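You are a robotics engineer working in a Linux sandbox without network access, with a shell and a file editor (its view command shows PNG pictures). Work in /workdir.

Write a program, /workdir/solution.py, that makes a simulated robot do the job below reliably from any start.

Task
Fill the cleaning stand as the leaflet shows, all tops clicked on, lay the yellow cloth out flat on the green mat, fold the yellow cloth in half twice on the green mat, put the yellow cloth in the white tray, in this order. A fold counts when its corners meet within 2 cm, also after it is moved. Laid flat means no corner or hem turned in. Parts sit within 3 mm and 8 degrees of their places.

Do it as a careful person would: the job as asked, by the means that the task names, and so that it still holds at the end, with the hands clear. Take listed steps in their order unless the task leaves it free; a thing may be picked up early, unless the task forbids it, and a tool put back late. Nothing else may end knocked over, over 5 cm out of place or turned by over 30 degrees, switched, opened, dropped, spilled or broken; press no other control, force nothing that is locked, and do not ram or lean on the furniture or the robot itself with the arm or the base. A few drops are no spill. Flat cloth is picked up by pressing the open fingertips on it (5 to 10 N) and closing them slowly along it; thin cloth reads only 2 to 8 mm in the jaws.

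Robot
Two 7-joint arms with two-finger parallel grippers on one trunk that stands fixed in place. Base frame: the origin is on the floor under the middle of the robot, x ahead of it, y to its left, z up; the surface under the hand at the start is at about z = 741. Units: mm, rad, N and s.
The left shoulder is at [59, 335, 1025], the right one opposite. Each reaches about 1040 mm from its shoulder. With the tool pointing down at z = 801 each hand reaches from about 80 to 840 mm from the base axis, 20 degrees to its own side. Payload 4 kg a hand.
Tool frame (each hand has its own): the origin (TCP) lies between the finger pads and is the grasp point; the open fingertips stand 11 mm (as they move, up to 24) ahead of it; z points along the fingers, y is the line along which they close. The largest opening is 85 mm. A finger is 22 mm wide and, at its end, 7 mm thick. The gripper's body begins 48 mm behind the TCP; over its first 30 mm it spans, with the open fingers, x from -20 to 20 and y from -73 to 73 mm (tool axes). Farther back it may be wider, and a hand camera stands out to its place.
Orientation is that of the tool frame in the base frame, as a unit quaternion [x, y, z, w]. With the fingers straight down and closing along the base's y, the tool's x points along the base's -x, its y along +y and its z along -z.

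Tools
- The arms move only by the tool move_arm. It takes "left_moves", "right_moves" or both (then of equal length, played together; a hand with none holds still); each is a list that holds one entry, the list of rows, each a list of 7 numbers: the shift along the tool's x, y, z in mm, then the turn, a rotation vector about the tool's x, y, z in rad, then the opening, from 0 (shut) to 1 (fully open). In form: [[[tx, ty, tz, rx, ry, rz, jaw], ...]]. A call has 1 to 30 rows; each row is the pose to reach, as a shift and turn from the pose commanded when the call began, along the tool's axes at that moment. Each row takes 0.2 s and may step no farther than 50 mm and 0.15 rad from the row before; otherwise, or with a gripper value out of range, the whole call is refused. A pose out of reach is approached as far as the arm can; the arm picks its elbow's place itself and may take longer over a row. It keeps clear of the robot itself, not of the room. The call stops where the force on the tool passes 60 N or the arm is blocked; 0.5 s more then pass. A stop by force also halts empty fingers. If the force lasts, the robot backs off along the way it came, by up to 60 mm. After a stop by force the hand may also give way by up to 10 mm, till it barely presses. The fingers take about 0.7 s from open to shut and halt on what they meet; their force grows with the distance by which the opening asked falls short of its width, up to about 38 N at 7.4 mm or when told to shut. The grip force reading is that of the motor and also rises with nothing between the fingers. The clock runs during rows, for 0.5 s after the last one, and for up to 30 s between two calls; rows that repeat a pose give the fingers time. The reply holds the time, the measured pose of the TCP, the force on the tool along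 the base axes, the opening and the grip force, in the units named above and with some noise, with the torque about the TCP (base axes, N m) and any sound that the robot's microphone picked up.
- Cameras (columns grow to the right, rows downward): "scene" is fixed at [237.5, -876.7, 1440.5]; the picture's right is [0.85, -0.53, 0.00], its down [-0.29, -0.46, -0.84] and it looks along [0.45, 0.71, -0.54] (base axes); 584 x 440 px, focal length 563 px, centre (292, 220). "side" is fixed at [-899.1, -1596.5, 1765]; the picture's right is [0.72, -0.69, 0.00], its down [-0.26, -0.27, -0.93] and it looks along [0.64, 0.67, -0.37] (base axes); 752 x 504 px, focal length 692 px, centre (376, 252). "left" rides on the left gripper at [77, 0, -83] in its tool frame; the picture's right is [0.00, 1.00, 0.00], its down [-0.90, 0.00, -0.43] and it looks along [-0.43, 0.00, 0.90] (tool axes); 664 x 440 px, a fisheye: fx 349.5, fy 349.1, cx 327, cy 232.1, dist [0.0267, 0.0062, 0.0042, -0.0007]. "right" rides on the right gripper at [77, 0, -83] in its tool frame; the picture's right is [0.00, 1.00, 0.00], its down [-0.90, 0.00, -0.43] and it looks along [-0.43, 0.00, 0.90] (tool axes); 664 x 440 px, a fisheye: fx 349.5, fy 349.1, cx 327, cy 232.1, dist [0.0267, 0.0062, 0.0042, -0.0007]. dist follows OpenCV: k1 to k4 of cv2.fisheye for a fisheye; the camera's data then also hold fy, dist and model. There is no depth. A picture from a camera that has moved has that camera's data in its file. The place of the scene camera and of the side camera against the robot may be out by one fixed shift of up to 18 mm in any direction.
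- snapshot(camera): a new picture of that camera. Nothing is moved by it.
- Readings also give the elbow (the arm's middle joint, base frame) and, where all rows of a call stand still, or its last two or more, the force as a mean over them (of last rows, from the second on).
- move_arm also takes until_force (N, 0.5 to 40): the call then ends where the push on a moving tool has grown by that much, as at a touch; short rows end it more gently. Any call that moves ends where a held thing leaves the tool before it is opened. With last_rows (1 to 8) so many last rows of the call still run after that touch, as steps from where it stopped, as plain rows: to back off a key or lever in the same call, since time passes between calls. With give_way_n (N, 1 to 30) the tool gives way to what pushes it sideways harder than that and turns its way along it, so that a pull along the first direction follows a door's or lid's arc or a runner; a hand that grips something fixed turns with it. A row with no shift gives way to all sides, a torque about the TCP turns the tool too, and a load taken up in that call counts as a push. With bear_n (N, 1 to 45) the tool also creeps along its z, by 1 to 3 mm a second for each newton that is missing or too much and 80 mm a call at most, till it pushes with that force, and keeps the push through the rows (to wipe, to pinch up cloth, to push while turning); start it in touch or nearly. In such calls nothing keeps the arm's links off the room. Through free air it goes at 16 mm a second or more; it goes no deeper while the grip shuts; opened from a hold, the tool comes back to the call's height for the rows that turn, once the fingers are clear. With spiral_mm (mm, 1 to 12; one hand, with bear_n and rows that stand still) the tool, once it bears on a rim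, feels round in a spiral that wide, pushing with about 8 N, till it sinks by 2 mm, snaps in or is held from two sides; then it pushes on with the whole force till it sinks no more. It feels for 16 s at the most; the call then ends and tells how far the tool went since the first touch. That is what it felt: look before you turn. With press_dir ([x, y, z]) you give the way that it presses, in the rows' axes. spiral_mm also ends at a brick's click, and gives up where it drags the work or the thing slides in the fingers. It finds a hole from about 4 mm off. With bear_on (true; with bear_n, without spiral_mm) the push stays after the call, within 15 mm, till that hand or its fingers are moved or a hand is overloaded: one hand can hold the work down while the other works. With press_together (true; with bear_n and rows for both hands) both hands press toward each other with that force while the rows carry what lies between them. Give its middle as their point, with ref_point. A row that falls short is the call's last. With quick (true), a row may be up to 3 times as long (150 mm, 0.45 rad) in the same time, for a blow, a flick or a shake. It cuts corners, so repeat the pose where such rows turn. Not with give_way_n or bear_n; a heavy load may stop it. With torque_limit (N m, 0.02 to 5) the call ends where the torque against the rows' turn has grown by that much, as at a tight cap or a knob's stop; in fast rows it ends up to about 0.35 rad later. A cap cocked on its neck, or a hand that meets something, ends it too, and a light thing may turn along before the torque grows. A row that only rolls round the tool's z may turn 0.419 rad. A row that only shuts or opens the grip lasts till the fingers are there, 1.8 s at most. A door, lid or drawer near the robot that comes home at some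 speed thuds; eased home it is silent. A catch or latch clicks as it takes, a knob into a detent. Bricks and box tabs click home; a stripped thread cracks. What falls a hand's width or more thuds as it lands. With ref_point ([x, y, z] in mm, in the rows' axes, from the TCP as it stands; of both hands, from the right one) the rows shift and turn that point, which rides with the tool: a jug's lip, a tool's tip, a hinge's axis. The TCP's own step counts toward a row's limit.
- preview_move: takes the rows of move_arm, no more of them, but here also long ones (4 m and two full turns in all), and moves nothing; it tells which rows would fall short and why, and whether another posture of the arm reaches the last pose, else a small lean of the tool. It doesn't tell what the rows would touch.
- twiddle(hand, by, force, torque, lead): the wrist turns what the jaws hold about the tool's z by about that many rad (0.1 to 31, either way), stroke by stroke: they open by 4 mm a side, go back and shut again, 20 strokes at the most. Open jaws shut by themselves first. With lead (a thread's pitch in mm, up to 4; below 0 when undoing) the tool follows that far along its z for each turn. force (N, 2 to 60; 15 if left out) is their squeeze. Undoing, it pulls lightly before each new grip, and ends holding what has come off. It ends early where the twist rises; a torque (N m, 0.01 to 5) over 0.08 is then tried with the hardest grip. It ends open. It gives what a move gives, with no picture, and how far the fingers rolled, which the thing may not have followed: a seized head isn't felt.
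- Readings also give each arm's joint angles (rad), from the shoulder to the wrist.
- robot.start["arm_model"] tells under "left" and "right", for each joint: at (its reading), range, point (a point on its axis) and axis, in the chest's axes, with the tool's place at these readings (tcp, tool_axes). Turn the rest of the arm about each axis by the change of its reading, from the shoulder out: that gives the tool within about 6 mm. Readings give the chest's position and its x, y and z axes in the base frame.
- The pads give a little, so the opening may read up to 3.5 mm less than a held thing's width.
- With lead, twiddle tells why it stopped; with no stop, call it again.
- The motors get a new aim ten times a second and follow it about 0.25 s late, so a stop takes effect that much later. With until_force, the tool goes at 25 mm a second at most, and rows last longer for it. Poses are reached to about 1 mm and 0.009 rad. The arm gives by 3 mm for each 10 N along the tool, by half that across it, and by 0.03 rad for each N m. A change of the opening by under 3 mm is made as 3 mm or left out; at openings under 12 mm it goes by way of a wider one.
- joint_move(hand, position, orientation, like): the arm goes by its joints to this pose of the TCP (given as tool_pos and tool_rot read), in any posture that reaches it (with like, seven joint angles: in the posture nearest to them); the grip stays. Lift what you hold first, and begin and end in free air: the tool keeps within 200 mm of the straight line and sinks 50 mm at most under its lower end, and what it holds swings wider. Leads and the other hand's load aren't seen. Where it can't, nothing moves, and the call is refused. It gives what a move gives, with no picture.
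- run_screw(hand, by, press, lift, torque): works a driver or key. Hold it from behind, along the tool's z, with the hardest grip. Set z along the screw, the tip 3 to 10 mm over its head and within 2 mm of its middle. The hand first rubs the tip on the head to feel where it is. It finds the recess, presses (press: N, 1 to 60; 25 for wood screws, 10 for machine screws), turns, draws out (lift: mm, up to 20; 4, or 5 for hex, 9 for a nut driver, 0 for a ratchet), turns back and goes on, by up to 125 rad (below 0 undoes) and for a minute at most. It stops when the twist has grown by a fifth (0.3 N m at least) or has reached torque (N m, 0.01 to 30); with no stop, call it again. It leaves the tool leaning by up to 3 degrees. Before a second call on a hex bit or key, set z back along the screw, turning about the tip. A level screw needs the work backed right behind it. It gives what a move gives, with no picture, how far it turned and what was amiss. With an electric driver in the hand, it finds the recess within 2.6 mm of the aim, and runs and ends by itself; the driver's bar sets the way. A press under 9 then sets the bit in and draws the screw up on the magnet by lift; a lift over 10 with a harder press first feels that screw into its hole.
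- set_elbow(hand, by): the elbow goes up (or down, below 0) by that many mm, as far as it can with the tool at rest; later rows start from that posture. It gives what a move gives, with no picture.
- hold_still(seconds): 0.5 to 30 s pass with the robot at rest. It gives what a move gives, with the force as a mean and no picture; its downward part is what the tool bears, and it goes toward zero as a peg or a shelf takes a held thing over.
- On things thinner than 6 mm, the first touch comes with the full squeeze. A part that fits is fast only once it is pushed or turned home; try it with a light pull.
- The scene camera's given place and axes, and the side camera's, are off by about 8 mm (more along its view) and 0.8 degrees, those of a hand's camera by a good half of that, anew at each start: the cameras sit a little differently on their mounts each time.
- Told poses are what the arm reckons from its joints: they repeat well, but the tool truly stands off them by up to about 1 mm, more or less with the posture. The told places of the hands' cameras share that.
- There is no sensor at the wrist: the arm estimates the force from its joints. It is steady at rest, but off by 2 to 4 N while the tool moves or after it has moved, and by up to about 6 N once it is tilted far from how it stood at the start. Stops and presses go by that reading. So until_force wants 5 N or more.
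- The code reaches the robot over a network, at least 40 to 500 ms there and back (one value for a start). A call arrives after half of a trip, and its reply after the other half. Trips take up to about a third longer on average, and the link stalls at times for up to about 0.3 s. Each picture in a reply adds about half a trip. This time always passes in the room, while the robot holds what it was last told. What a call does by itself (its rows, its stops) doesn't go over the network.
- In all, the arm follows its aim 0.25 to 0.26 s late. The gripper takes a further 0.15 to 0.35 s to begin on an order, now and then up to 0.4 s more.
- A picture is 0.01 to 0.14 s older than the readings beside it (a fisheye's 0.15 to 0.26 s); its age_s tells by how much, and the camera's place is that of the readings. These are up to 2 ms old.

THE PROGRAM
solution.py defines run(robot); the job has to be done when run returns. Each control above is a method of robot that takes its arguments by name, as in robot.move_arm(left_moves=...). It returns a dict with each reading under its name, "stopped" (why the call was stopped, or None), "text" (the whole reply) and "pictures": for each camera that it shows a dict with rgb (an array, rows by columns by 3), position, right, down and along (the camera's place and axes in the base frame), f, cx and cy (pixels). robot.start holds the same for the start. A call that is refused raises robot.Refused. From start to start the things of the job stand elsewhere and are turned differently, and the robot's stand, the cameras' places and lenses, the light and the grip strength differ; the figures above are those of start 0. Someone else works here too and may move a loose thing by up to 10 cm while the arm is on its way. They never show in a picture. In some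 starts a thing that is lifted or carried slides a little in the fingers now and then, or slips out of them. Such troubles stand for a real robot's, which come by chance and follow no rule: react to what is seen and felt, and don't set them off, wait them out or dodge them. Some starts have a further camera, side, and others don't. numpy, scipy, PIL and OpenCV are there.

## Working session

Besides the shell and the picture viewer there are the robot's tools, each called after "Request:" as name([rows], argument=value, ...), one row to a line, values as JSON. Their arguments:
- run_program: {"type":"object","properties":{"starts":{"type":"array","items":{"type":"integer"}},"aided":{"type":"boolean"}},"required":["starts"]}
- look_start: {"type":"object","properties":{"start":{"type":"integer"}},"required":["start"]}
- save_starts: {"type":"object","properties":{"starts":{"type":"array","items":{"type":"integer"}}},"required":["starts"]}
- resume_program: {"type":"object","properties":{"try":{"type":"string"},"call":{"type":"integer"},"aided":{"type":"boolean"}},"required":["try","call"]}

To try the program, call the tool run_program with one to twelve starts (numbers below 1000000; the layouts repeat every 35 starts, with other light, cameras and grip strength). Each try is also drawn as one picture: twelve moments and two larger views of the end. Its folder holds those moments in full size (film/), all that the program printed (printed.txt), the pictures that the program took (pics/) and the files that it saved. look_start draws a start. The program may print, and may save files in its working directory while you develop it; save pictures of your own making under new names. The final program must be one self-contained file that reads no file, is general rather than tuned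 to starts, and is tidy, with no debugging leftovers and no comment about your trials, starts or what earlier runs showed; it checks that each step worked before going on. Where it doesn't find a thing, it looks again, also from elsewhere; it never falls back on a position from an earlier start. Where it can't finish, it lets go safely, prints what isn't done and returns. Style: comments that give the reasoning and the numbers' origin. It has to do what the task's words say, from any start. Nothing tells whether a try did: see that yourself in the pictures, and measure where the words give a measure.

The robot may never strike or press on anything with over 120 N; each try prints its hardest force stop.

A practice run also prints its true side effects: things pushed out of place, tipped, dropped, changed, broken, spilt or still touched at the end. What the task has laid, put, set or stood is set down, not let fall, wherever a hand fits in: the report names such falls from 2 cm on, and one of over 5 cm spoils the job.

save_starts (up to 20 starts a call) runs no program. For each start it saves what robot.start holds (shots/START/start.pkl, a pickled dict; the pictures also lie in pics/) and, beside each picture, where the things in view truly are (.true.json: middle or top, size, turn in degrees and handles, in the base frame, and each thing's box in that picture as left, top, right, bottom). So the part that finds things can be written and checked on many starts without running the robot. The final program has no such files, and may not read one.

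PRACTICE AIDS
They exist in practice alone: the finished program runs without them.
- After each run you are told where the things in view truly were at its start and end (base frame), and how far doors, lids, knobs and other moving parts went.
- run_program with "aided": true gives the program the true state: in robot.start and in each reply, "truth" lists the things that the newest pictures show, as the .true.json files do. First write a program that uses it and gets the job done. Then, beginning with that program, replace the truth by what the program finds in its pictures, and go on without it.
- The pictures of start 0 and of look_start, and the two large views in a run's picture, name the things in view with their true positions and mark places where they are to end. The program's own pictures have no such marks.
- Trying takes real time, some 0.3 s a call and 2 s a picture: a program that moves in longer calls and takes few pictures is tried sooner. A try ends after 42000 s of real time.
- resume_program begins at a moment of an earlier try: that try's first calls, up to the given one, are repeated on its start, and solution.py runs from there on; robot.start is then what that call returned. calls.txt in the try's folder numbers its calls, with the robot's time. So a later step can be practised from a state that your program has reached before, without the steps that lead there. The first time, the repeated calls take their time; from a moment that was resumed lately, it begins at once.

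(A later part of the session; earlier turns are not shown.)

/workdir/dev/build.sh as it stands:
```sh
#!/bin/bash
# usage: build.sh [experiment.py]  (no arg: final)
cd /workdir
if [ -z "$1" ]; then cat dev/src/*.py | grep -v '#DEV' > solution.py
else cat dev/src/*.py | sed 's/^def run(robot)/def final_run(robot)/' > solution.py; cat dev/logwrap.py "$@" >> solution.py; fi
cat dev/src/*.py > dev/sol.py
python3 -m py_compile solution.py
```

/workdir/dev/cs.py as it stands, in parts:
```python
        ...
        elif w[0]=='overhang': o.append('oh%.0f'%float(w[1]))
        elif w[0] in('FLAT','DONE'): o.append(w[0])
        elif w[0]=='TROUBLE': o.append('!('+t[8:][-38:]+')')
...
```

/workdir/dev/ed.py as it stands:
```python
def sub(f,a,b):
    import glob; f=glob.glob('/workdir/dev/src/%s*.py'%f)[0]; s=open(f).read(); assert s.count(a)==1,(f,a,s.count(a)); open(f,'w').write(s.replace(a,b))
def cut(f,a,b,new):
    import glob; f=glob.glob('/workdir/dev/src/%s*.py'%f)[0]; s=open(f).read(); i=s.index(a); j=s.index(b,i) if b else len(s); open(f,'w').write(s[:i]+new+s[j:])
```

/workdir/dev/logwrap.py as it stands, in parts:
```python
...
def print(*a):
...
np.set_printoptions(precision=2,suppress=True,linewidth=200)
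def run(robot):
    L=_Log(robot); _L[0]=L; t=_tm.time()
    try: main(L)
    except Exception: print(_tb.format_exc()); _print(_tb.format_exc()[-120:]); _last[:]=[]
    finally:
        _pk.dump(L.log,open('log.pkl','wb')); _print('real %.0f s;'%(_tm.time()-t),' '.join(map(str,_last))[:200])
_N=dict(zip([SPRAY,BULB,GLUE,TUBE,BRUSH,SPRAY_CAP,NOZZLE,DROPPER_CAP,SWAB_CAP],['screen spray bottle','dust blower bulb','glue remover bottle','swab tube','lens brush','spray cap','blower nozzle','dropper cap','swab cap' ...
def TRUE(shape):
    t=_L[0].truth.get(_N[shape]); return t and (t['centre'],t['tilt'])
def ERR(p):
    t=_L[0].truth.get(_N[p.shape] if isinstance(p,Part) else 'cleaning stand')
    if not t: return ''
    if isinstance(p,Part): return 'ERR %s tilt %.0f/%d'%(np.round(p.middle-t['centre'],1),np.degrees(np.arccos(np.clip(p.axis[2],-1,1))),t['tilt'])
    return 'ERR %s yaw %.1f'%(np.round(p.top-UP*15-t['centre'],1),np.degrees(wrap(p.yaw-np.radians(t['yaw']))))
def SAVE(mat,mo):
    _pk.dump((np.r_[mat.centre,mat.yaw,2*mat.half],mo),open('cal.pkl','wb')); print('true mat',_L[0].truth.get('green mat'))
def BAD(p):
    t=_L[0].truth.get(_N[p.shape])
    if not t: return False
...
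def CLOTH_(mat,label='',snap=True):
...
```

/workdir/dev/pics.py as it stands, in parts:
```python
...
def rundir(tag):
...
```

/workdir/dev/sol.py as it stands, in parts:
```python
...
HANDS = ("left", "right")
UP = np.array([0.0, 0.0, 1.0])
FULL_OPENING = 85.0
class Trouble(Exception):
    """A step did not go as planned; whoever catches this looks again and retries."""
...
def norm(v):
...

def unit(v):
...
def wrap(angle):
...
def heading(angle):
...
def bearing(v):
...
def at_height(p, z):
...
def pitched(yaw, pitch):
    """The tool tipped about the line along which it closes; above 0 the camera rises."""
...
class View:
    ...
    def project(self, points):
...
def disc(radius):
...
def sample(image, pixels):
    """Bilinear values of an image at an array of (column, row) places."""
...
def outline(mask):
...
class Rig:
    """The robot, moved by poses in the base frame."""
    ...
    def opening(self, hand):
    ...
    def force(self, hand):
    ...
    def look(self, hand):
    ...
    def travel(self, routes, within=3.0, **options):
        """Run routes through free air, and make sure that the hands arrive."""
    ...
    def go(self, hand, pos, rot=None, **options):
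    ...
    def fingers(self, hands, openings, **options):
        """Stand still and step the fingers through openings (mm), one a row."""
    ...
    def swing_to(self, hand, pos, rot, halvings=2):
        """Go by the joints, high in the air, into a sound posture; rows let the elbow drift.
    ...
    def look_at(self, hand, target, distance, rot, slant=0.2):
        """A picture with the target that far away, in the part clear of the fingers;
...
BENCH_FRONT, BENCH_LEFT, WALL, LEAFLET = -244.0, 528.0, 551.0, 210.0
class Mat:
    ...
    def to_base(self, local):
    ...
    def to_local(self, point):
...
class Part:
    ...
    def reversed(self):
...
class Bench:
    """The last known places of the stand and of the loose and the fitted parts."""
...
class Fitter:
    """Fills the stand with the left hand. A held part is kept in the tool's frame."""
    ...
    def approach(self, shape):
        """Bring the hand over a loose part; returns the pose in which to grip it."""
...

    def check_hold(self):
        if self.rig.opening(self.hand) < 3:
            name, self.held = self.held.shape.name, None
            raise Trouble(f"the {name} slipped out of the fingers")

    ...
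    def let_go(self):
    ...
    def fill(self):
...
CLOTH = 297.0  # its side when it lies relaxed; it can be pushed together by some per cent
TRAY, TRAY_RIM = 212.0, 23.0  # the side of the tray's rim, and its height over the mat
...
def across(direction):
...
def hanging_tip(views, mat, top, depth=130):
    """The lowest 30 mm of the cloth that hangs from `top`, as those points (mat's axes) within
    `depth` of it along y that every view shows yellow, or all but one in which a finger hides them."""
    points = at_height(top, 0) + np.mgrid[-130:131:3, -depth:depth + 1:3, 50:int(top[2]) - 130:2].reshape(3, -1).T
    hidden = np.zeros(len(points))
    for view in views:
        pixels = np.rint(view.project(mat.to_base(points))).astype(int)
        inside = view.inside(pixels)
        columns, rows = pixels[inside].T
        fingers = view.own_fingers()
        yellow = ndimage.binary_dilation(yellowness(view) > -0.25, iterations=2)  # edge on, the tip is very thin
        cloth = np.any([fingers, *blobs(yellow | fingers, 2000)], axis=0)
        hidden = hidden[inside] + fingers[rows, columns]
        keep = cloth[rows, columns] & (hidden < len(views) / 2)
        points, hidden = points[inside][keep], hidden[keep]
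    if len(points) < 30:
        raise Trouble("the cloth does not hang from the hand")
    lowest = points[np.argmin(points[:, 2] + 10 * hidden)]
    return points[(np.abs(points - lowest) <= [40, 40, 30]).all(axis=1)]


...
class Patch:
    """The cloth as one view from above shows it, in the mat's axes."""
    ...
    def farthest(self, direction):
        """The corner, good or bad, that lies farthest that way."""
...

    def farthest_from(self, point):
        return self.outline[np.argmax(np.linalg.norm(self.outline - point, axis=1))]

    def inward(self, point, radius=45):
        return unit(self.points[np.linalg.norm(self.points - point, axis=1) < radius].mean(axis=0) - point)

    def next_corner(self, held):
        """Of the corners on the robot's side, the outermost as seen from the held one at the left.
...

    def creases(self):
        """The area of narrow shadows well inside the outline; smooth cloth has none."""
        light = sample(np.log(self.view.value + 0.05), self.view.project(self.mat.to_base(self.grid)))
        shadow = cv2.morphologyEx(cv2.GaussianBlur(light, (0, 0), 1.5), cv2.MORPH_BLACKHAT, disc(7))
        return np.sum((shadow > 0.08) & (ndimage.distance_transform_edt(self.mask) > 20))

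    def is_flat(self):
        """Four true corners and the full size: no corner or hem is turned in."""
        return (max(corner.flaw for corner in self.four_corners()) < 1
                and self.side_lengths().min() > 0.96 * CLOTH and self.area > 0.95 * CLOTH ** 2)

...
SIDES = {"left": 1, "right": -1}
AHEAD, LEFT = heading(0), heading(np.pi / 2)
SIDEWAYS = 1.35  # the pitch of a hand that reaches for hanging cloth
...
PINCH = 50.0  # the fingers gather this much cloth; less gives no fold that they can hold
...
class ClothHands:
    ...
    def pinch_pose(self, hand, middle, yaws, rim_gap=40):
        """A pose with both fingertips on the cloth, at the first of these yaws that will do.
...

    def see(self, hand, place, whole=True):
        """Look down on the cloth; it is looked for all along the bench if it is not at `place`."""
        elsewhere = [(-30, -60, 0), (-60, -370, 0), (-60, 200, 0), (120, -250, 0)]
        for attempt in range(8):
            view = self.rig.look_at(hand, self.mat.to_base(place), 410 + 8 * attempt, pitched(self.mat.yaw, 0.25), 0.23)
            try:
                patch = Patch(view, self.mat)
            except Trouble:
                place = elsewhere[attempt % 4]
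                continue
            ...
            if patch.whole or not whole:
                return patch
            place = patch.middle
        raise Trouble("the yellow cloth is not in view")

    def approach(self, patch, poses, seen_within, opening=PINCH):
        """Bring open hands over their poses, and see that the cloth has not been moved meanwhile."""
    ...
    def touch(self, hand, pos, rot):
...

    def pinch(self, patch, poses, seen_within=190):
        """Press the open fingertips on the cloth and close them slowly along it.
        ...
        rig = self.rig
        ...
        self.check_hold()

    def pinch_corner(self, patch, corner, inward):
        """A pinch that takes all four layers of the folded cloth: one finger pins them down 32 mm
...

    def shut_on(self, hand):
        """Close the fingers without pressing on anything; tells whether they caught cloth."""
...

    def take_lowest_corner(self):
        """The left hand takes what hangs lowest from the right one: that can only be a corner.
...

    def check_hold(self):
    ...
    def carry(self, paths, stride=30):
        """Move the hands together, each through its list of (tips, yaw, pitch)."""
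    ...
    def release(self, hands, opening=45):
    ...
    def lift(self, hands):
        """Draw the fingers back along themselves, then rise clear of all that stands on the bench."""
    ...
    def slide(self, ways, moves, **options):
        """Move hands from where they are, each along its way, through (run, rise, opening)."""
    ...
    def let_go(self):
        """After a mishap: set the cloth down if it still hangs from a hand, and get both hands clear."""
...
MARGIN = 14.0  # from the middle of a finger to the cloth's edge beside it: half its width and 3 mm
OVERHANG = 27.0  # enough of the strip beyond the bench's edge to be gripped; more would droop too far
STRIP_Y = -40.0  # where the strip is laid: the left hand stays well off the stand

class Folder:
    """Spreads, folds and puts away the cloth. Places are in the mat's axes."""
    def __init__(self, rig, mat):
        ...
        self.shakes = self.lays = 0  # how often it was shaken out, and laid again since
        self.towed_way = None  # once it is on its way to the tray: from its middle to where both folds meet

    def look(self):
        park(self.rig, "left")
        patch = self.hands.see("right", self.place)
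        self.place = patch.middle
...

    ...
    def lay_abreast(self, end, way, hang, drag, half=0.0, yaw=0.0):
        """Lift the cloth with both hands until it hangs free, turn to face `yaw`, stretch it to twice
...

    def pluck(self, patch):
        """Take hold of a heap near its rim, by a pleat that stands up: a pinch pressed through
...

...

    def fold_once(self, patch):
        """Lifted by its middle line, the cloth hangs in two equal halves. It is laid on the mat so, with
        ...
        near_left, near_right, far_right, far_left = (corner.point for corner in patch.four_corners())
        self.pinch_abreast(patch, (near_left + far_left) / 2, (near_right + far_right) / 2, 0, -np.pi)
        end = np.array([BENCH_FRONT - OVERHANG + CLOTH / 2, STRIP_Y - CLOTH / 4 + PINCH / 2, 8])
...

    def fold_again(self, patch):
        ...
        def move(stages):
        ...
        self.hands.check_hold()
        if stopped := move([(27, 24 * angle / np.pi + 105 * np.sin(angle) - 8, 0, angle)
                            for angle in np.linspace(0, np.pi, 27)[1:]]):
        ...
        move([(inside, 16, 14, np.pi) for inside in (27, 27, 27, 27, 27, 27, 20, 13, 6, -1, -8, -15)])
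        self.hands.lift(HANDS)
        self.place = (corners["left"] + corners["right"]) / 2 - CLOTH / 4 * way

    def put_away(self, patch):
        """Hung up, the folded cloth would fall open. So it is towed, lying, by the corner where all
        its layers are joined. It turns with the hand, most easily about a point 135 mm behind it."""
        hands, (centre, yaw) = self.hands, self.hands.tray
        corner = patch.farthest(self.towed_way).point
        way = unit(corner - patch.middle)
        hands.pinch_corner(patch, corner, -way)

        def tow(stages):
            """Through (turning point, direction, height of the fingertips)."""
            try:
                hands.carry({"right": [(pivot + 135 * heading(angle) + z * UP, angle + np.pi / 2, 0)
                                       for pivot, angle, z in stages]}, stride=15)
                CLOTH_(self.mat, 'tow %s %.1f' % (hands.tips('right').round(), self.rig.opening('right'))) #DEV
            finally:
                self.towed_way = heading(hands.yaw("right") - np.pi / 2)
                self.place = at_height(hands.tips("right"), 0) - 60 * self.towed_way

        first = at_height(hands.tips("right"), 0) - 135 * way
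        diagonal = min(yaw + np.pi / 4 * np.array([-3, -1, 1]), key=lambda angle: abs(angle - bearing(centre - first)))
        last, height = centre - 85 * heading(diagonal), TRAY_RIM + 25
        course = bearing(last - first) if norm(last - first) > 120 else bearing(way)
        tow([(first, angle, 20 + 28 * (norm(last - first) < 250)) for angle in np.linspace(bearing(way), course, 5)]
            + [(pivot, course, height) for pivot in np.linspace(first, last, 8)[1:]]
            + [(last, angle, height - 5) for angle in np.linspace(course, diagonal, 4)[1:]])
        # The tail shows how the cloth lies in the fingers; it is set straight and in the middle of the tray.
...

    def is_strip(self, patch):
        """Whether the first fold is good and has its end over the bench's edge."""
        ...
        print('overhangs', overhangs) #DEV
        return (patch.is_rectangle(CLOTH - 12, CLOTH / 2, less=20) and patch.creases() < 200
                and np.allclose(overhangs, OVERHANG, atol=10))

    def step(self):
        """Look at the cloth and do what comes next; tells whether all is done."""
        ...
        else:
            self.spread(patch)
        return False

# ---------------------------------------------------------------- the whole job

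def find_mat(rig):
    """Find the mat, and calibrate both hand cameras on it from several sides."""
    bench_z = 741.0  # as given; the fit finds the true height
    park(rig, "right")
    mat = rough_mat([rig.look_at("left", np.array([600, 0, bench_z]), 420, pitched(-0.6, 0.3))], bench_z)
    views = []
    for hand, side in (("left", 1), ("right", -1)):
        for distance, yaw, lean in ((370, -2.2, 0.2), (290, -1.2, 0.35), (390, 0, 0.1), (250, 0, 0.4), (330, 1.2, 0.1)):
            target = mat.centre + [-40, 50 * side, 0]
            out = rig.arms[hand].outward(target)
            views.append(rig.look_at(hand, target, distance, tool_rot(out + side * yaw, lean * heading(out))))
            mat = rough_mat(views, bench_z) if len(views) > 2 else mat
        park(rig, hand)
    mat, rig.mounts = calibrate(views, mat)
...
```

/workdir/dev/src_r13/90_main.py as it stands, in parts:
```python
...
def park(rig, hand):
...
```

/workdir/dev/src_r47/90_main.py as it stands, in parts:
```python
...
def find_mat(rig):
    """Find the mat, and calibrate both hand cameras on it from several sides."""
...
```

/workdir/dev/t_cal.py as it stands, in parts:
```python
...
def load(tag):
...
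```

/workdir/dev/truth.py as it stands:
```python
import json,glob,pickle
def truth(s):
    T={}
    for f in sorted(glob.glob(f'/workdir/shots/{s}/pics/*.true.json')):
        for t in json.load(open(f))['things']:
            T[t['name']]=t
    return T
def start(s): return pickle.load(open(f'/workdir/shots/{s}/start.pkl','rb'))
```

```bash
cd /workdir/dev && cp -r src src_r51 && cat > /tmp/e.py <<'E'
import sys; sys.path.insert(0,'/workdir/dev')
from ed import *
# --- sight
sub('70','50:int(top[2]) - 130:2','50:int(top[2]) - 70:2')
cut('70','    def farthest_from','    def inward','')
cut('70','    def creases','    def is_flat','''    def true_edges(self):
        """Pairs of open corners with a whole side between them; seen from outside, the left one first."""
        return [(left, right) for left, right in itertools.permutations(self.corners, 2)
                if max(left.flaw, right.flaw) < 1 and 0.92 < norm(right.point - left.point) / CLOTH < 1.05
                and unit(left.edges[0] - right.edges[1]) @ unit(right.point - left.point) > 0.95]

    def shadows(self):
        """Where narrow shadows lie; smooth cloth has none."""
        light = sample(np.log(self.view.value + 0.05), self.view.project(self.mat.to_base(self.grid)))
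        return cv2.morphologyEx(cv2.GaussianBlur(light, (0, 0), 1.5), cv2.MORPH_BLACKHAT, disc(7)) > 0.08

    def creases(self):
        """The area of those shadows, well inside the outline."""
        return np.sum(self.shadows() & (ndimage.distance_transform_edt(self.mask) > 20))

    def smoothest(self):
        """The middle and radius of the largest circle of smooth cloth."""
        room = ndimage.distance_transform_edt(self.mask & ~self.shadows())[self.mask]
        return self.points[np.argmax(room)], room.max()

''')
# --- hands
sub('75','''        for attempt in range(8):
            view = self.rig.look_at(hand, self.mat.to_base(place), 410 + 8 * attempt, pitched(self.mat.yaw, 0.25), 0.23)
''','''        for attempt in range(8):
            target = self.mat.to_base(place)
            pitch = np.interp(target[0], [760, 1000], [0.25, 0.8])  # far places can only be seen aslant
            view = self.rig.look_at("right", target, 410 + 8 * attempt, pitched(self.mat.yaw, pitch), 0.23)
''')
sub('75','def see(self, hand, place, whole=True)','def see(self, place, whole=True)')
cut('75','    def pinch(self','    def pinch_corner','''    def gather(self, poses):
        """Press the open fingertips on the cloth and close them slowly along it.
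        Of layers that lie flat on each other, this takes the top one alone."""
        rig = self.rig
        for hand, pose in poses.items():
            self.touch(hand, *pose)
        rig.fingers(poses, [PINCH, PINCH, *np.linspace(PINCH, 0, 15), 0, 0, 0], bear_n=7)
        print('pinched', *[(hand, rig.opening(hand), self.tips(hand)[2].round(1)) for hand in poses]); [rig.look(hand) for hand in poses] #DEV
        self.holding |= set(poses)
        self.check_hold()

    def pinch(self, patch, poses, seen_within=190):
        self.approach(patch, poses, seen_within)
        self.gather(poses)

''')
cut('75','    def take_lowest_corner','    def check_hold','''    def take_lowest_corner(self, hand, holder):
        """Take what hangs lowest from the other hand: that can only be a corner. The hand
        comes from the side with its camera underneath, which looks level at a pitch of 1.1."""
        rig, side, top, widths = self.rig, SIDES[hand], self.tips(holder), {}
        outward, yaw = side * self.mat.rot @ LEFT, self.mat.yaw + side * np.pi / 2
        rig.jaws[hand] = FULL_OPENING
        rig.swing_to(hand, self.mat.to_base(at_height(top, 265)) + 190 * outward, pitched(yaw, -1.1))
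        # The corner has to hang edge on, or the fingers would only push it away.
        for spin in side * np.array([-1.6, -0.9, -0.2, 0.5]):
            self.carry({holder: [(top, spin, 0)] * 3})
            widths[spin] = np.ptp(hanging_tip([rig.look(hand)], self.mat, top, depth=0)[:, 0])
            if widths[spin] < 42:
                break
        self.carry({holder: [(top, min(widths, key=widths.get), 0)]})
        height, views = hanging_tip([rig.look(hand)], self.mat, top, depth=0)[:, 2].min(), []
        for x, y in ((-110, 150), (90, 150), (0, 130)):
            rig.go(hand, self.mat.to_base(at_height(top, height + 50) + x * AHEAD) + y * outward, within=10)
            views.append(rig.look(hand))
        tip = hanging_tip(views, self.mat, top)
        grip = at_height(tip.mean(axis=0), max(tip[:, 2].min() + 26, 105))  # the camera stays off the bench
        print('lowest', hand, np.round(list(widths.values())), height, grip); CLOTH_(self.mat, 'hanging', False) #DEV
        rot = pitched(yaw, -SIDEWAYS)
        pos = self.mat.to_base(grip) - 5 * rot[:, 2]
        rig.jaws[hand] = 70
        rig.travel({hand: [(pos + 90 * outward, rot), (pos, rot)]}, stride=15)
        if not self.shut_on(hand):
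            rig.go(hand, pos + 140 * outward, within=10)
        return hand in self.holding

    def hand_over(self, hand):
        """The other hand hangs the cloth up, this one takes its lowest corner, and the two come level."""
        holder, side = min(set(HANDS) - {hand}), SIDES[hand]
        if hand in self.holding:
            self.release([hand])
        self.carry({holder: [(at_height(self.mat.to_local([530, -15 - 115 * side, 0]), 480), -side * np.pi / 2, 0)]})
        if not any(self.take_lowest_corner(hand, holder) for _ in range(3)):
            raise Trouble("the fingers miss the hanging corner")
        middle, half, _ = self.grips()
        angles = np.linspace(0.3, np.pi / 2, 5)
        spokes = [(half - 8) * (side * np.sin(angle) * LEFT - np.cos(angle) * UP) for angle in angles]
        least_pitch = 0.7 * (half < 100)  # upright, the hands can't come closer than 170 mm
        print('chord', 2 * half) #DEV
        self.carry({hand: [(middle + spoke, side * np.pi / 2, -max(SIDEWAYS * np.cos(angle), least_pitch))
                           for spoke, angle in zip(spokes, angles)],
                    holder: [(middle - spoke, yaw, 0)
                             for spoke, yaw in zip(spokes, np.linspace(self.yaw(holder), -side * np.pi / 2, 5))]})

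''')
# --- folder
sub('80','self.hands.see("right", self.place)','self.hands.see(self.place)')
cut('80','    def pluck','    def fold_once','''    def take_hold(self, patch):
        """Get the cloth into the right hand by as few layers as can be: layers that are crushed
        together stay puckered. Best is an open corner, then a smooth place, then a heap's rim."""
        hands, (smooth, radius) = self.hands, patch.smoothest()
        heaped = radius < 45
        tips = [patch.outline[np.argmax(patch.outline @ heading(2.0 - 1.3 * k))] for k in range(5)]
        if not heaped:
            tips = [corner.tip for corner in patch.corners if corner.flaw < 1 and patch.area > 0.55 * CLOTH ** 2]
        spots = [(tip + (30 if heaped else 45) * patch.inward(tip), bearing(patch.inward(tip))) for tip in tips]
        poses = []
        for spot, way in spots + [(smooth, 0.8 * self.shakes)]:
            with contextlib.suppress(Trouble):
                yaws = sorted(wrap(way + np.array([0, np.pi])), key=lambda yaw: abs(yaw + 0.3))
                poses.append(hands.pinch_pose("right", spot, yaws))
        if not poses:
            raise Trouble("there is no place to take hold of the cloth")
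        pos, rot = poses[self.shakes % len(poses)]
        self.shakes += 1
        hands.approach(patch, {"right": (pos, rot)}, 0)
        self.rig.go("right", pos + 12 * UP, rot, stride=12)
        if not (heaped and hands.shut_on("right")):  # a pleat that stands up needs no pressing
            hands.gather({"right": (pos, rot)})
        hands.carry({"right": [(at_height(place, z), hands.yaw("right"), 0)
                               for place, z in ((hands.tips("right"), 70), (patch.middle, 300))]})

    def shake_out(self, patch):
        """Laid out by two opposite corners, the cloth is a triangle of two layers. With the top one
        rolled back, the right hand can change over to the corner beneath: a neighbour of the left hand's."""
        hands, held = self.hands, np.array([10.0, 165.0, 0.0])
        self.lays, self.suspect = 0, np.zeros(3)
        self.take_hold(patch)
        for hand in ("left", "right", "left", "right", "left"):
            hands.hand_over(hand)
            if hand == "left" and hands.grips()[1] > 135 and self.rig.opening(hand) < 2.6:  # hung long; one layer
                break
        self.lay_abreast(held - hands.grips()[1] * LEFT + (TRAY_RIM + 5) * UP, AHEAD, 240, 100)
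        hands.release(["right"])
        spot = held - [75, 185, 0]
        patch = hands.see(spot - 40 * LEFT, whole=False)
        if not 0.33 < patch.area / CLOTH ** 2 < 0.68:  # still a bundle, or open already
            return hands.release(["left"])
        hands.pinch(patch, {"right": hands.pinch_pose("right", spot, [-np.pi / 2])}, 0)
        hands.carry({"right": [(spot + [run, 0, z], -np.pi / 2, 0) for run, z in ((20, 35), (80, 45), (150, 20))]}, stride=20)
        hands.release(["right"])
        patch = hands.see(spot - 40 * LEFT, whole=False)
        corner = patch.next_corner(held)
        along = corner.edges[1]
        print('next', corner.tip, corner.flaw, norm(corner.tip - held), along @ unit(held - corner.tip)) #DEV
        if corner.flaw > 1.5:
            return hands.release(["left"])
        grip = corner.tip + MARGIN * along + (6 + PINCH / 2) * across(-along)
        hands.pinch(patch, {"right": hands.pinch_pose("right", grip, bearing(-along) + np.array([0, 0.3, 0.6, 0.9]))}, 0)
        self.lay_flat(CLOTH / 2 - 22)

    def pinch_abreast(self, patch, left, right, shift, turns=(np.pi / 2, -np.pi / 2)):
        """Pinch with both hands at the ends of a line, moved by `shift`. Each hand's camera
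        stands that turn off the way which the pair faces."""
        along = unit(left - right)
        grips = (left - MARGIN * along + shift, right + MARGIN * along + shift)
        poses = {hand: self.hands.pinch_pose(hand, grip, [bearing(along) - np.pi / 2 + own])
                 for hand, grip, own in zip(HANDS, grips, turns)}
        self.hands.pinch(patch, dict(reversed(poses.items())))

    def lay_flat(self, half=0.0):
        """Lay the cloth, held by two corners, toward the robot and on over the bench's edge, where the
        pinched hem falls out by its weight. Then draw it back onto the mat, pressing on its far corners."""
        hands = self.hands
        self.lay_abreast([BENCH_FRONT - 30, 0, 20], -AHEAD, 255, 110, half)
        hands.release(HANDS)
        patch, self.suspect = self.look(), -AHEAD
        tips = {hand: patch.farthest(AHEAD + SIDES[hand] * LEFT).tip for hand in ("right", "left")}
        starts = {hand: tip + 31 * patch.inward(tip) for hand, tip in tips.items()}
        ends = {hand: (CLOTH / 2 - 22) * (AHEAD + SIDES[hand] * LEFT) - 30 * AHEAD for hand in tips}
        span = norm(tips["left"] - tips["right"])
        if span < 0.85 * CLOTH:  # they are not both corners: it is only moved, by its middle
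            starts = {hand: patch.middle + 88 * SIDES[hand] * LEFT for hand in tips}
            ends = {hand: start + 110 * AHEAD for hand, start in starts.items()}
        poses = {hand: hands.pose(starts[hand], hands.pinch_pose(hand, ends[hand], [0])[1]) for hand in tips}
        hands.approach(patch, poses, 120, 0)
        for hand, pose in poses.items():
            hands.touch(hand, *pose)
        hands.slide({hand: ends[hand] - starts[hand] for hand in tips},
                    [(share, 0, 0) for share in (0, 0, *np.linspace(0, 1, 20), 1, 1)], bear_n=6)
        self.place = -30 * AHEAD

    def spread(self, patch):
        """One step toward a flat cloth."""
        self.folds, self.towed_way, self.lays = 0, None, self.lays + 1
        edges = [(left.point, right.point, across(unit(right.point - left.point))) for left, right in patch.true_edges()]
        if not edges or self.lays > 4:
            return self.shake_out(patch)
        left, right, inward = max(edges, key=lambda edge: edge[2][0] - 3 * (edge[2] @ self.suspect < -0.7))
        facing, shift = bearing(inward), (8 + PINCH / 2) * inward
        print('facing %.1f' % facing, len(edges)) #DEV
        if abs(facing) < 2.0:
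            # Along a side, both cameras look away from the robot: the wrists' stops lie the other way.
            turns = (np.pi / 2, -np.pi / 2) if abs(facing) < 0.6 else [-np.copysign(np.pi / 2, facing)] * 2
            self.pinch_abreast(patch, left, right, shift, turns)
            self.lay_flat()
        else:  # laid away from the robot, it ends with the edge that hung free on the near side
            self.pinch_abreast(patch, right, left, shift)
            self.lay_abreast([45, -15, 45], AHEAD, 245, 75)
            self.hands.release(HANDS)
            self.suspect = AHEAD

''')
sub('80','(near_right + far_right) / 2, 0, -np.pi)','(near_right + far_right) / 2, 0, [-np.pi / 2] * 2)')
sub('80','''        self.towed_way = None  #''','''        self.suspect = np.zeros(3)  # toward the edge that was let go last: it may be a turned-in hem
        self.towed_way = None  #''')
sub('80','CLOTH - 12, CLOTH / 2, less=20','CLOTH - 4, CLOTH / 2, less=24')
cut('80','    def put_away','    def is_strip','''    def put_away(self, patch):
        """Hung up, the folded cloth would fall open. So it is towed, lying, by the corner where all its
        layers are joined. It follows like a trailer of 100 mm, with its diagonal 0.16 rad to the left of that."""
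        hands, (centre, yaw) = self.hands, self.hands.tray
        corner = patch.farthest(self.towed_way).point
        way = unit(corner - patch.middle)
        hands.pinch_corner(patch, corner, -way)
        first = at_height(hands.tips("right"), 0) - 100 * way
        diagonal = min(yaw + np.pi / 4 * np.array([-3, -1, 1]), key=lambda angle: abs(angle - bearing(centre - first)))
        final, height = diagonal - 0.16, TRAY_RIM + 25
        last = centre + 55 * heading(diagonal) - 100 * heading(final)
        course = bearing(last - first) if norm(last - first) > 120 else bearing(way)
        stages = ([(first, angle, 20 + 28 * (norm(last - first) < 250)) for angle in np.linspace(bearing(way), course, 5)]
                  + [(axle, course, height) for axle in np.linspace(first, last, 8)[1:]]
                  + [(last, angle, height - 5) for angle in np.linspace(course, final, 4)[1:]] + [(last, final, 22)])
        print('tow', np.degrees([bearing(way), course, diagonal])) #DEV
        try:
            hands.carry({"right": [(axle + 100 * heading(angle) + z * UP, angle + np.pi / 2, 0)
                                   for axle, angle, z in stages]}, stride=15)
        finally:
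            self.towed_way = heading(hands.yaw("right") - np.pi / 2)
            self.place = at_height(hands.tips("right"), 0) - 60 * self.towed_way
        hands.release(["right"], 30)

''')
E
python3 /tmp/e.py; cat t_flip.py | head -30; cat f2.py; python3 f2.py 48
```

```text
from truth import *
from sol import *
import sys
np.set_printoptions(precision=2,suppress=True,linewidth=200)
class R: pass
def setup(s):
    T=truth(s); r=R(); r.start=start(s); rig=Rig(r); m=T['green mat']
    mat=Mat(*m['top'],wrap(4*np.radians(m['yaw']))/4,400); rig.wall_y = min(mat.to_base([x, WALL, 0])[1] for x in (-450, -150)); return rig,mat
def frot(mat,s,th,tau,c=1):
    z=np.array([0,-s,0.]); x=np.array([c,0,0.]); return mat.rot@turn([s*tau,0,0])@turn([0,th,0])@np.column_stack([x,np.cross(z,x),z])
if __name__=='__main__':
  tau0,tau1=float(sys.argv[1]),float(sys.argv[2])
  for k in (29,30,34,8,24,25,4,17):
    rig,mat=setup(k); y0=np.clip(mat.to_local([400,0,0])[1],-110,20)
    for h,s in SIDES.items():
        arm=rig.arms[h]; Q=[]
        for th in np.linspace(0,np.pi,25):
            pos=mat.to_base([-133-135*np.cos(th),y0+s*70,15+120*np.sin(th)]); rot=frot(mat,s,th,tau0+(tau1-tau0)*th/np.pi)
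            q=rig.sound_posture(h,pos,rot) if not Q else arm.follow(q,pos,rot); Q.append(np.r_[q,arm.forward(q)[2][3,1],norm(arm.forward(q)[0]-pos)])
        Q=np.array(Q); print(k,h,int(rig.wall_y),Q[0],'\n     ',Q[-1],'j6max %.2f'%Q[:,5].max())
import sys,glob,re,ast,numpy as np
# f2.py RUN.. : fold 2 results
for r in sys.argv[1:]:
  for d in sorted(glob.glob('/workdir/runs/%03d_start*'%int(r))):
    L=open(d+'/debug.txt').read().split('\n')
    C=lambda l:np.array(ast.literal_eval(re.search(r'\[\[.*\]\]',l).group()))
    for n,l in enumerate(L):
        if 'CLOTH shut' in l:
            s=C(l); near=np.argsort(s[:,0])[:2]; far=np.argsort(s[:,0])[2:]
            o=[x for x in L[n+1:n+14] if 'CLOTH flipped' in x or 'CLOTH  [' in x][:2]
            R=[x for x in L[n+1:n+14] if 'rectangle?' in x][:1]
            f=[x for x in L[n+1:n+4] if '] flipped' in x]
            print(d[14:],l.split()[0],'near',s[near].tolist(),'far',s[far][:,:2].tolist(),*['| %s %s'%((C(x)[near].mean(0)-C(x)[far].mean(0)).round(),(C(x)[far].mean(0)-s[far].mean(0))[:2].round()) for x in o], 'spread %.0f'%max(np.linalg.norm(a-b) for a in C(o[-1]) for b in C(o[-1])) if o else '',R and R[0].split('?')[1][:16],f and re.findall(r'\[[ \d.-]+,([ \d.-]+),([ \d.-]+)\]',f[0]))
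048_start1 [206|p52] near [[-270, 34, 0], [-268, 33, -1]] far [[17, 40], [22, 42]] | [ -6. -12.  25.] [0. 0.] | [  68. -132.    0.] [0. 0.] spread 152  [51.59 55.8 ] 0 [(' -1.3', ' -0.6'), ('  3. ', '  0. ')]
048_start17 [257|p52] near [[-270, 35, 2], [-269, 32, 0]] far [[18, 36], [23, 41]] | [-10.  -8.  26.] [-0.  0.] | [ 0. -4.  3.] [-0.  0.] spread 9  [0.94 6.77] 0.9 [(' -2.9', '  2.4'), ('  2.7', ' -0.7')]
048_start21 [349|p90] near [[-274, 35, 2], [-270, 29, -2]] far [[15, 40], [18, 37]] | [-8. -8. 14.] [0. 0.] | [-6. -2.  3.] [2. 2.] spread 11  [3.89 4.52] 0.9 [(' -2.4', '  0.5'), ('  1.7', ' -2. ')]
048_start24 [200|p49] near [[-274, 33, 1], [-272, 29, -2]] far [[-6, 45], [-3, 45]] | [ 18. -18.  26.] [0. 0.] | [22. -8. -0.] [0. 0.] spread 26  [5.5 6.5] 0.971 [('  0.3', '  0.9'), ('  0.1', '  1.7')]
048_start25 [200|p49] near [[-270, 37, 3], [-270, 37, 2]] far [[14, 36], [24, 42]] | [ -4. -10.  24.] [1. 1.] | [2. 3. 3.] [2. 2.] spread 8  [-7.5  7.5] 0.9 [(' -4.7', '  0.4'), ('  0.5', ' -1.2')]
048_start29 [259|p56] near [[-278, 19, 0], [-275, 13, -4]] far [[-1, 45], [0, 47]] | [  6. -21.  20.] [0. 0.] | [ 42. -44.  -2.] [ 0. -0.] spread 64  [16.12 28.47] 0 [(' -5.8', '  0.8'), ('  4.2', ' -1.3')]
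048_start3 [565|p140] near [[-266, 37, 3], [-266, 35, 1]] far [[17, 36], [20, 39]] | [-9. -9. 25.] [0. 0.] | [11. -1.  6.] [2. 0.] spread 20  [2.16 5.65] 0.9 [(' -2. ', ' -1.3'), ('  3.7', ' -0.8')]
```

```bash
cd /workdir/dev && cat > /tmp/e.py <<'E'
import sys; sys.path.insert(0,'/workdir/dev')
from ed import *
cut('80','''        if stopped := move([(27, 24''','''        self.hands.lift(HANDS)
        self.place = (corners''','''        arc = [(27, 24 * angle / np.pi + 105 * np.sin(angle) - 8, 0, angle) for angle in np.linspace(0, np.pi, 27)[1:]]
        for part in (arc[:14], arc[14:18], arc[18:21], arc[21:]):
            if stopped := move(part):
                raise Trouble(stopped)
            [rig.look(h) for h in HANDS] #DEV
        print('flipped', [(rig.opening(h), rig.force(h)) for h in HANDS]); CLOTH_(mat, 'flipped') #DEV
        self.hands.holding = set()
        move([(27, 16, opening, np.pi) for opening in (12, 20, 28, 36, 36, 36)])
        [rig.look(h) for h in HANDS]; CLOTH_(mat, 'opened', False) #DEV
        move([(inside, 16, 36, np.pi) for inside in np.linspace(27, -45, 12)])
''')
cut('80','''            self.spread(patch)
        return False''',None,'''            self.spread(patch)
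        return False

    def finish(self):
        setbacks = []
        for _ in range(CLOTH_STEPS):
            try:
                print('=====', self.folds, self.rig.state['time_s']) #DEV
                if self.step():
                    return
            except Trouble as trouble:
                print('TROUBLE', trouble) #DEV
                setbacks.append(str(trouble))
                self.hands.let_go()
                if setbacks.count(str(trouble)) > 2:
                    raise
        raise Trouble("the cloth takes too many tries")
''')
sub('80','''STRIP_Y = -40.0''','''CLOTH_STEPS = 40  # five will do when all goes well
STRIP_Y = -40.0''')
open('/workdir/dev/src/90_main.py','a').write('''

def run(robot):
    rig = Rig(robot)
    to_do = ["fill the cleaning stand", "spread, fold and put away the yellow cloth"]
    try:
        mat = find_mat(rig)
        Fitter(rig, Bench(mat)).fill()
        to_do.pop(0)
        print('STAND DONE') #DEV
        Folder(rig, mat).finish()
        print("Done.")
    except Trouble as trouble:
        print(f"Not done: {'; '.join(to_do)}. Reason: {trouble}.")
    for hand in HANDS:
        with contextlib.suppress(Trouble):
            park(rig, hand)
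''')
E
python3 /tmp/e.py
cat > e20.py <<'E'
CLOTH_STEPS=8
def main(robot): final_run(robot)
E
sed -i "s/elif w\[0\] in('FLAT','DONE')/elif w[0]=='chord': o.append('c%.0f'%float(w[1]))\n        elif w[0]=='facing': o.append('f'+w[1])\n        elif w[0]=='STAND': o=['stand(%d troubles)'%sum(x[0]=='!' for x in o)]\n        elif w[0]=='Not': o.append('NOT:'+t[-40:])\n        elif w[0] in('FLAT','DONE','Done.')/" cs.py
cd .. && dev/build.sh dev/e20.py && cd dev && cat > /tmp/t.py <<'E'
from t_cal import *
import re
for s in (1,2,3,8,12,17,18,21,24,25,29,34):
    R=load('48:%d'%s); o=[]
    ix=[int(m[1])-1 for l in open(rundir('48:%d'%s)+'/debug.txt') if (m:=re.match(r'\[\d+\|p(\d+)\] patch True',l))][:9]
    for i in ix:
        P=Patch(R.view(i),R.mat); E=P.true_edges()
        o.append('#%d %.2f r%d %s'%(i,P.area/297**2,P.smoothest()[1],[round(bearing(across(unit(b.point-a.point))),1) for a,b in E]))
    print(s,'|'.join(o))
E
PYTHONPATH=. python3 /tmp/t.py
```

```text
Traceback (most recent call last):
  File "/tmp/t.py", line 1, in <module>
    from t_cal import *
  File "/workdir/dev/t_cal.py", line 2, in <module>
    from pics import *; from sol import *; from truth import truth
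    ^^^^^^^^^^^^^^^^^^
  File "/workdir/dev/pics.py", line 2, in <module>
    from mont import *
  File "/workdir/dev/mont.py", line 1, in <module>
    import sys, cv2, numpy as np
ModuleNotFoundError: No module named 'cv2'
```

```bash
cd /workdir/dev && cp /tmp/t.py _t.py && python3 _t.py
```

```text
1 #16 0.26 r34 []|#29 0.49 r74 []|#33 0.71 r80 [-0.4, 2.8]|#39 0.74 r111 [0.0, -3.1, -3.1]|#42 1.00 r148 [1.6, 3.1, -0.0, -1.6]|#48 0.49 r74 [-1.6]|#55 0.33 r74 []|#68 0.36 r44 []|#72 0.61 r88 []
2 #16 0.28 r25 []|#27 0.48 r62 []|#31 0.59 r100 []|#41 0.25 r44 []|#42 0.28 r45 []|#52 0.39 r29 []|#55 0.38 r31 []|#58 0.40 r33 []|#62 0.31 r25 []
3 #16 0.25 r23 []|#29 0.47 r66 []|#32 0.45 r64 []|#36 0.42 r62 []|#47 0.46 r55 []|#50 0.46 r54 []|#54 0.69 r85 [3.0, -0.1, -0.1]|#60 0.73 r111 [0.0, 3.1]|#63 1.00 r148 [1.6, -3.1, 0.0, 1.6, -1.5]
8 #16 0.31 r45 []|#22 0.22 r27 []|#24 0.18 r27 []|#37 0.33 r32 []|#50 0.31 r58 []|#54 0.33 r57 []|#67 0.36 r48 []|#71 0.34 r42 [3.0, -0.2]|#83 0.36 r48 []
12 #16 0.31 r45 []|#26 0.21 r23 []|#28 0.20 r27 []|#38 0.33 r55 []|#42 0.73 r89 [0.0, -3.1]|#48 0.75 r107 [3.1]|#54 0.75 r90 []|#60 0.76 r116 []|#66 0.77 r109 [0.2, -3.0]
17 #16 0.29 r32 []|#26 0.44 r54 []|#30 0.88 r117 [-3.1, -3.1, 0.0, 0.0]|#36 0.73 r111 [-3.1, 0.0]|#39 0.99 r148 [1.6, -0.0, 3.1, -1.6]|#45 0.49 r75 [-1.6, 1.6]|#46 0.49 r75 [-1.6, 1.6]|#47 0.49 r75 [-1.6, 1.6]|#48 0.49 r75 [-1.6, 1.6]
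18 #16 0.31 r39 []|#37 0.30 r32 []|#40 0.32 r31 []|#43 0.31 r30 []|#47 0.44 r44 []|#60 0.20 r19 []|#61 0.29 r50 []|#71 0.40 r60 []|#76 0.28 r24 []
21 #16 0.23 r32 []|#28 0.26 r30 []|#29 0.28 r38 []|#41 0.43 r59 []|#44 0.44 r60 []|#48 0.40 r55 []|#61 0.47 r84 []|#64 0.45 r82 []|#67 0.45 r77 []
24 #16 0.29 r37 []|#26 0.44 r65 []|#30 0.86 r122 [-0.0, 0.0, 3.1, -3.1]|#36 0.70 r106 [0.0, 3.1]|#39 1.00 r149 [1.6, -1.6, -3.1, -0.0]|#45 0.49 r75 [1.6]|#52 0.26 r76 []|#60 0.26 r74 []|#63 0.25 r73 []
25 #16 0.27 r47 []|#26 0.44 r60 []|#30 0.86 r112 [0.1, 0.1, -3.0, -3.1]|#36 0.75 r113 [3.1, 0.0]|#39 1.01 r149 [0.0, 3.1, -3.1, 1.6, -1.6]|#45 0.49 r75 [1.6]|#52 0.24 r54 []
29 #16 0.30 r35 []|#28 0.36 r68 []|#31 0.36 r50 []|#35 0.72 r82 []|#41 0.75 r115 [-0.0, 0.0, -3.1]|#44 1.00 r148 [3.1, -0.0, -1.6, -0.0, 1.6, 3.1]|#50 0.49 r75 []|#51 0.49 r75 []|#52 0.49 r75 []
34 #16 0.29 r28 []|#28 0.47 r69 []|#32 0.62 r63 []|#33 0.62 r63 []|#34 0.62 r64 []|#35 0.62 r65 []|#36 0.62 r63 []|#39 0.60 r61 []|#45 0.63 r85 []
```

```bash
cd /workdir/dev && cat > /tmp/e.py <<'E'
import sys; sys.path.insert(0,'/workdir/dev')
from ed import *
cut('70','''        return [(left, right) for left, right in itertools.permutations''','    def shadows','''        pairs = itertools.permutations([corner for corner in self.corners if corner.flaw < 1], 2)
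        return [(left.point, right.point) for left, right in pairs
                if 0.88 * CLOTH < norm(side := right.point - left.point) < 1.05 * CLOTH
                and min(left.edges[0] @ side, -right.edges[1] @ side) > 0.95 * norm(side)]

''')
sub('80','radius < 45','radius < 52')
cut('80','''        edges = [(left.point''','''        print('facing''','''        edges = patch.true_edges()
        if not edges or self.lays > 4 or patch.area < 0.55 * CLOTH ** 2:
            return self.shake_out(patch)

        def merit(edge):
            """Best is one that can be laid flat at once, lies away from a possible hem and has its full length."""
            side = (edge[1] - edge[0]) / CLOTH
            return (abs(bearing(across(side))) < 2.0) + 0.9 * across(side) @ self.suspect + 15 * min(norm(side), 0.97)

        left, right = max(edges, key=merit)
        facing = bearing(across(right - left))
        shift = (8 + PINCH / 2) * heading(facing)
''')
E
python3 /tmp/e.py; cd ..; dev/build.sh dev/e20.py
```

```text
(no output)
```

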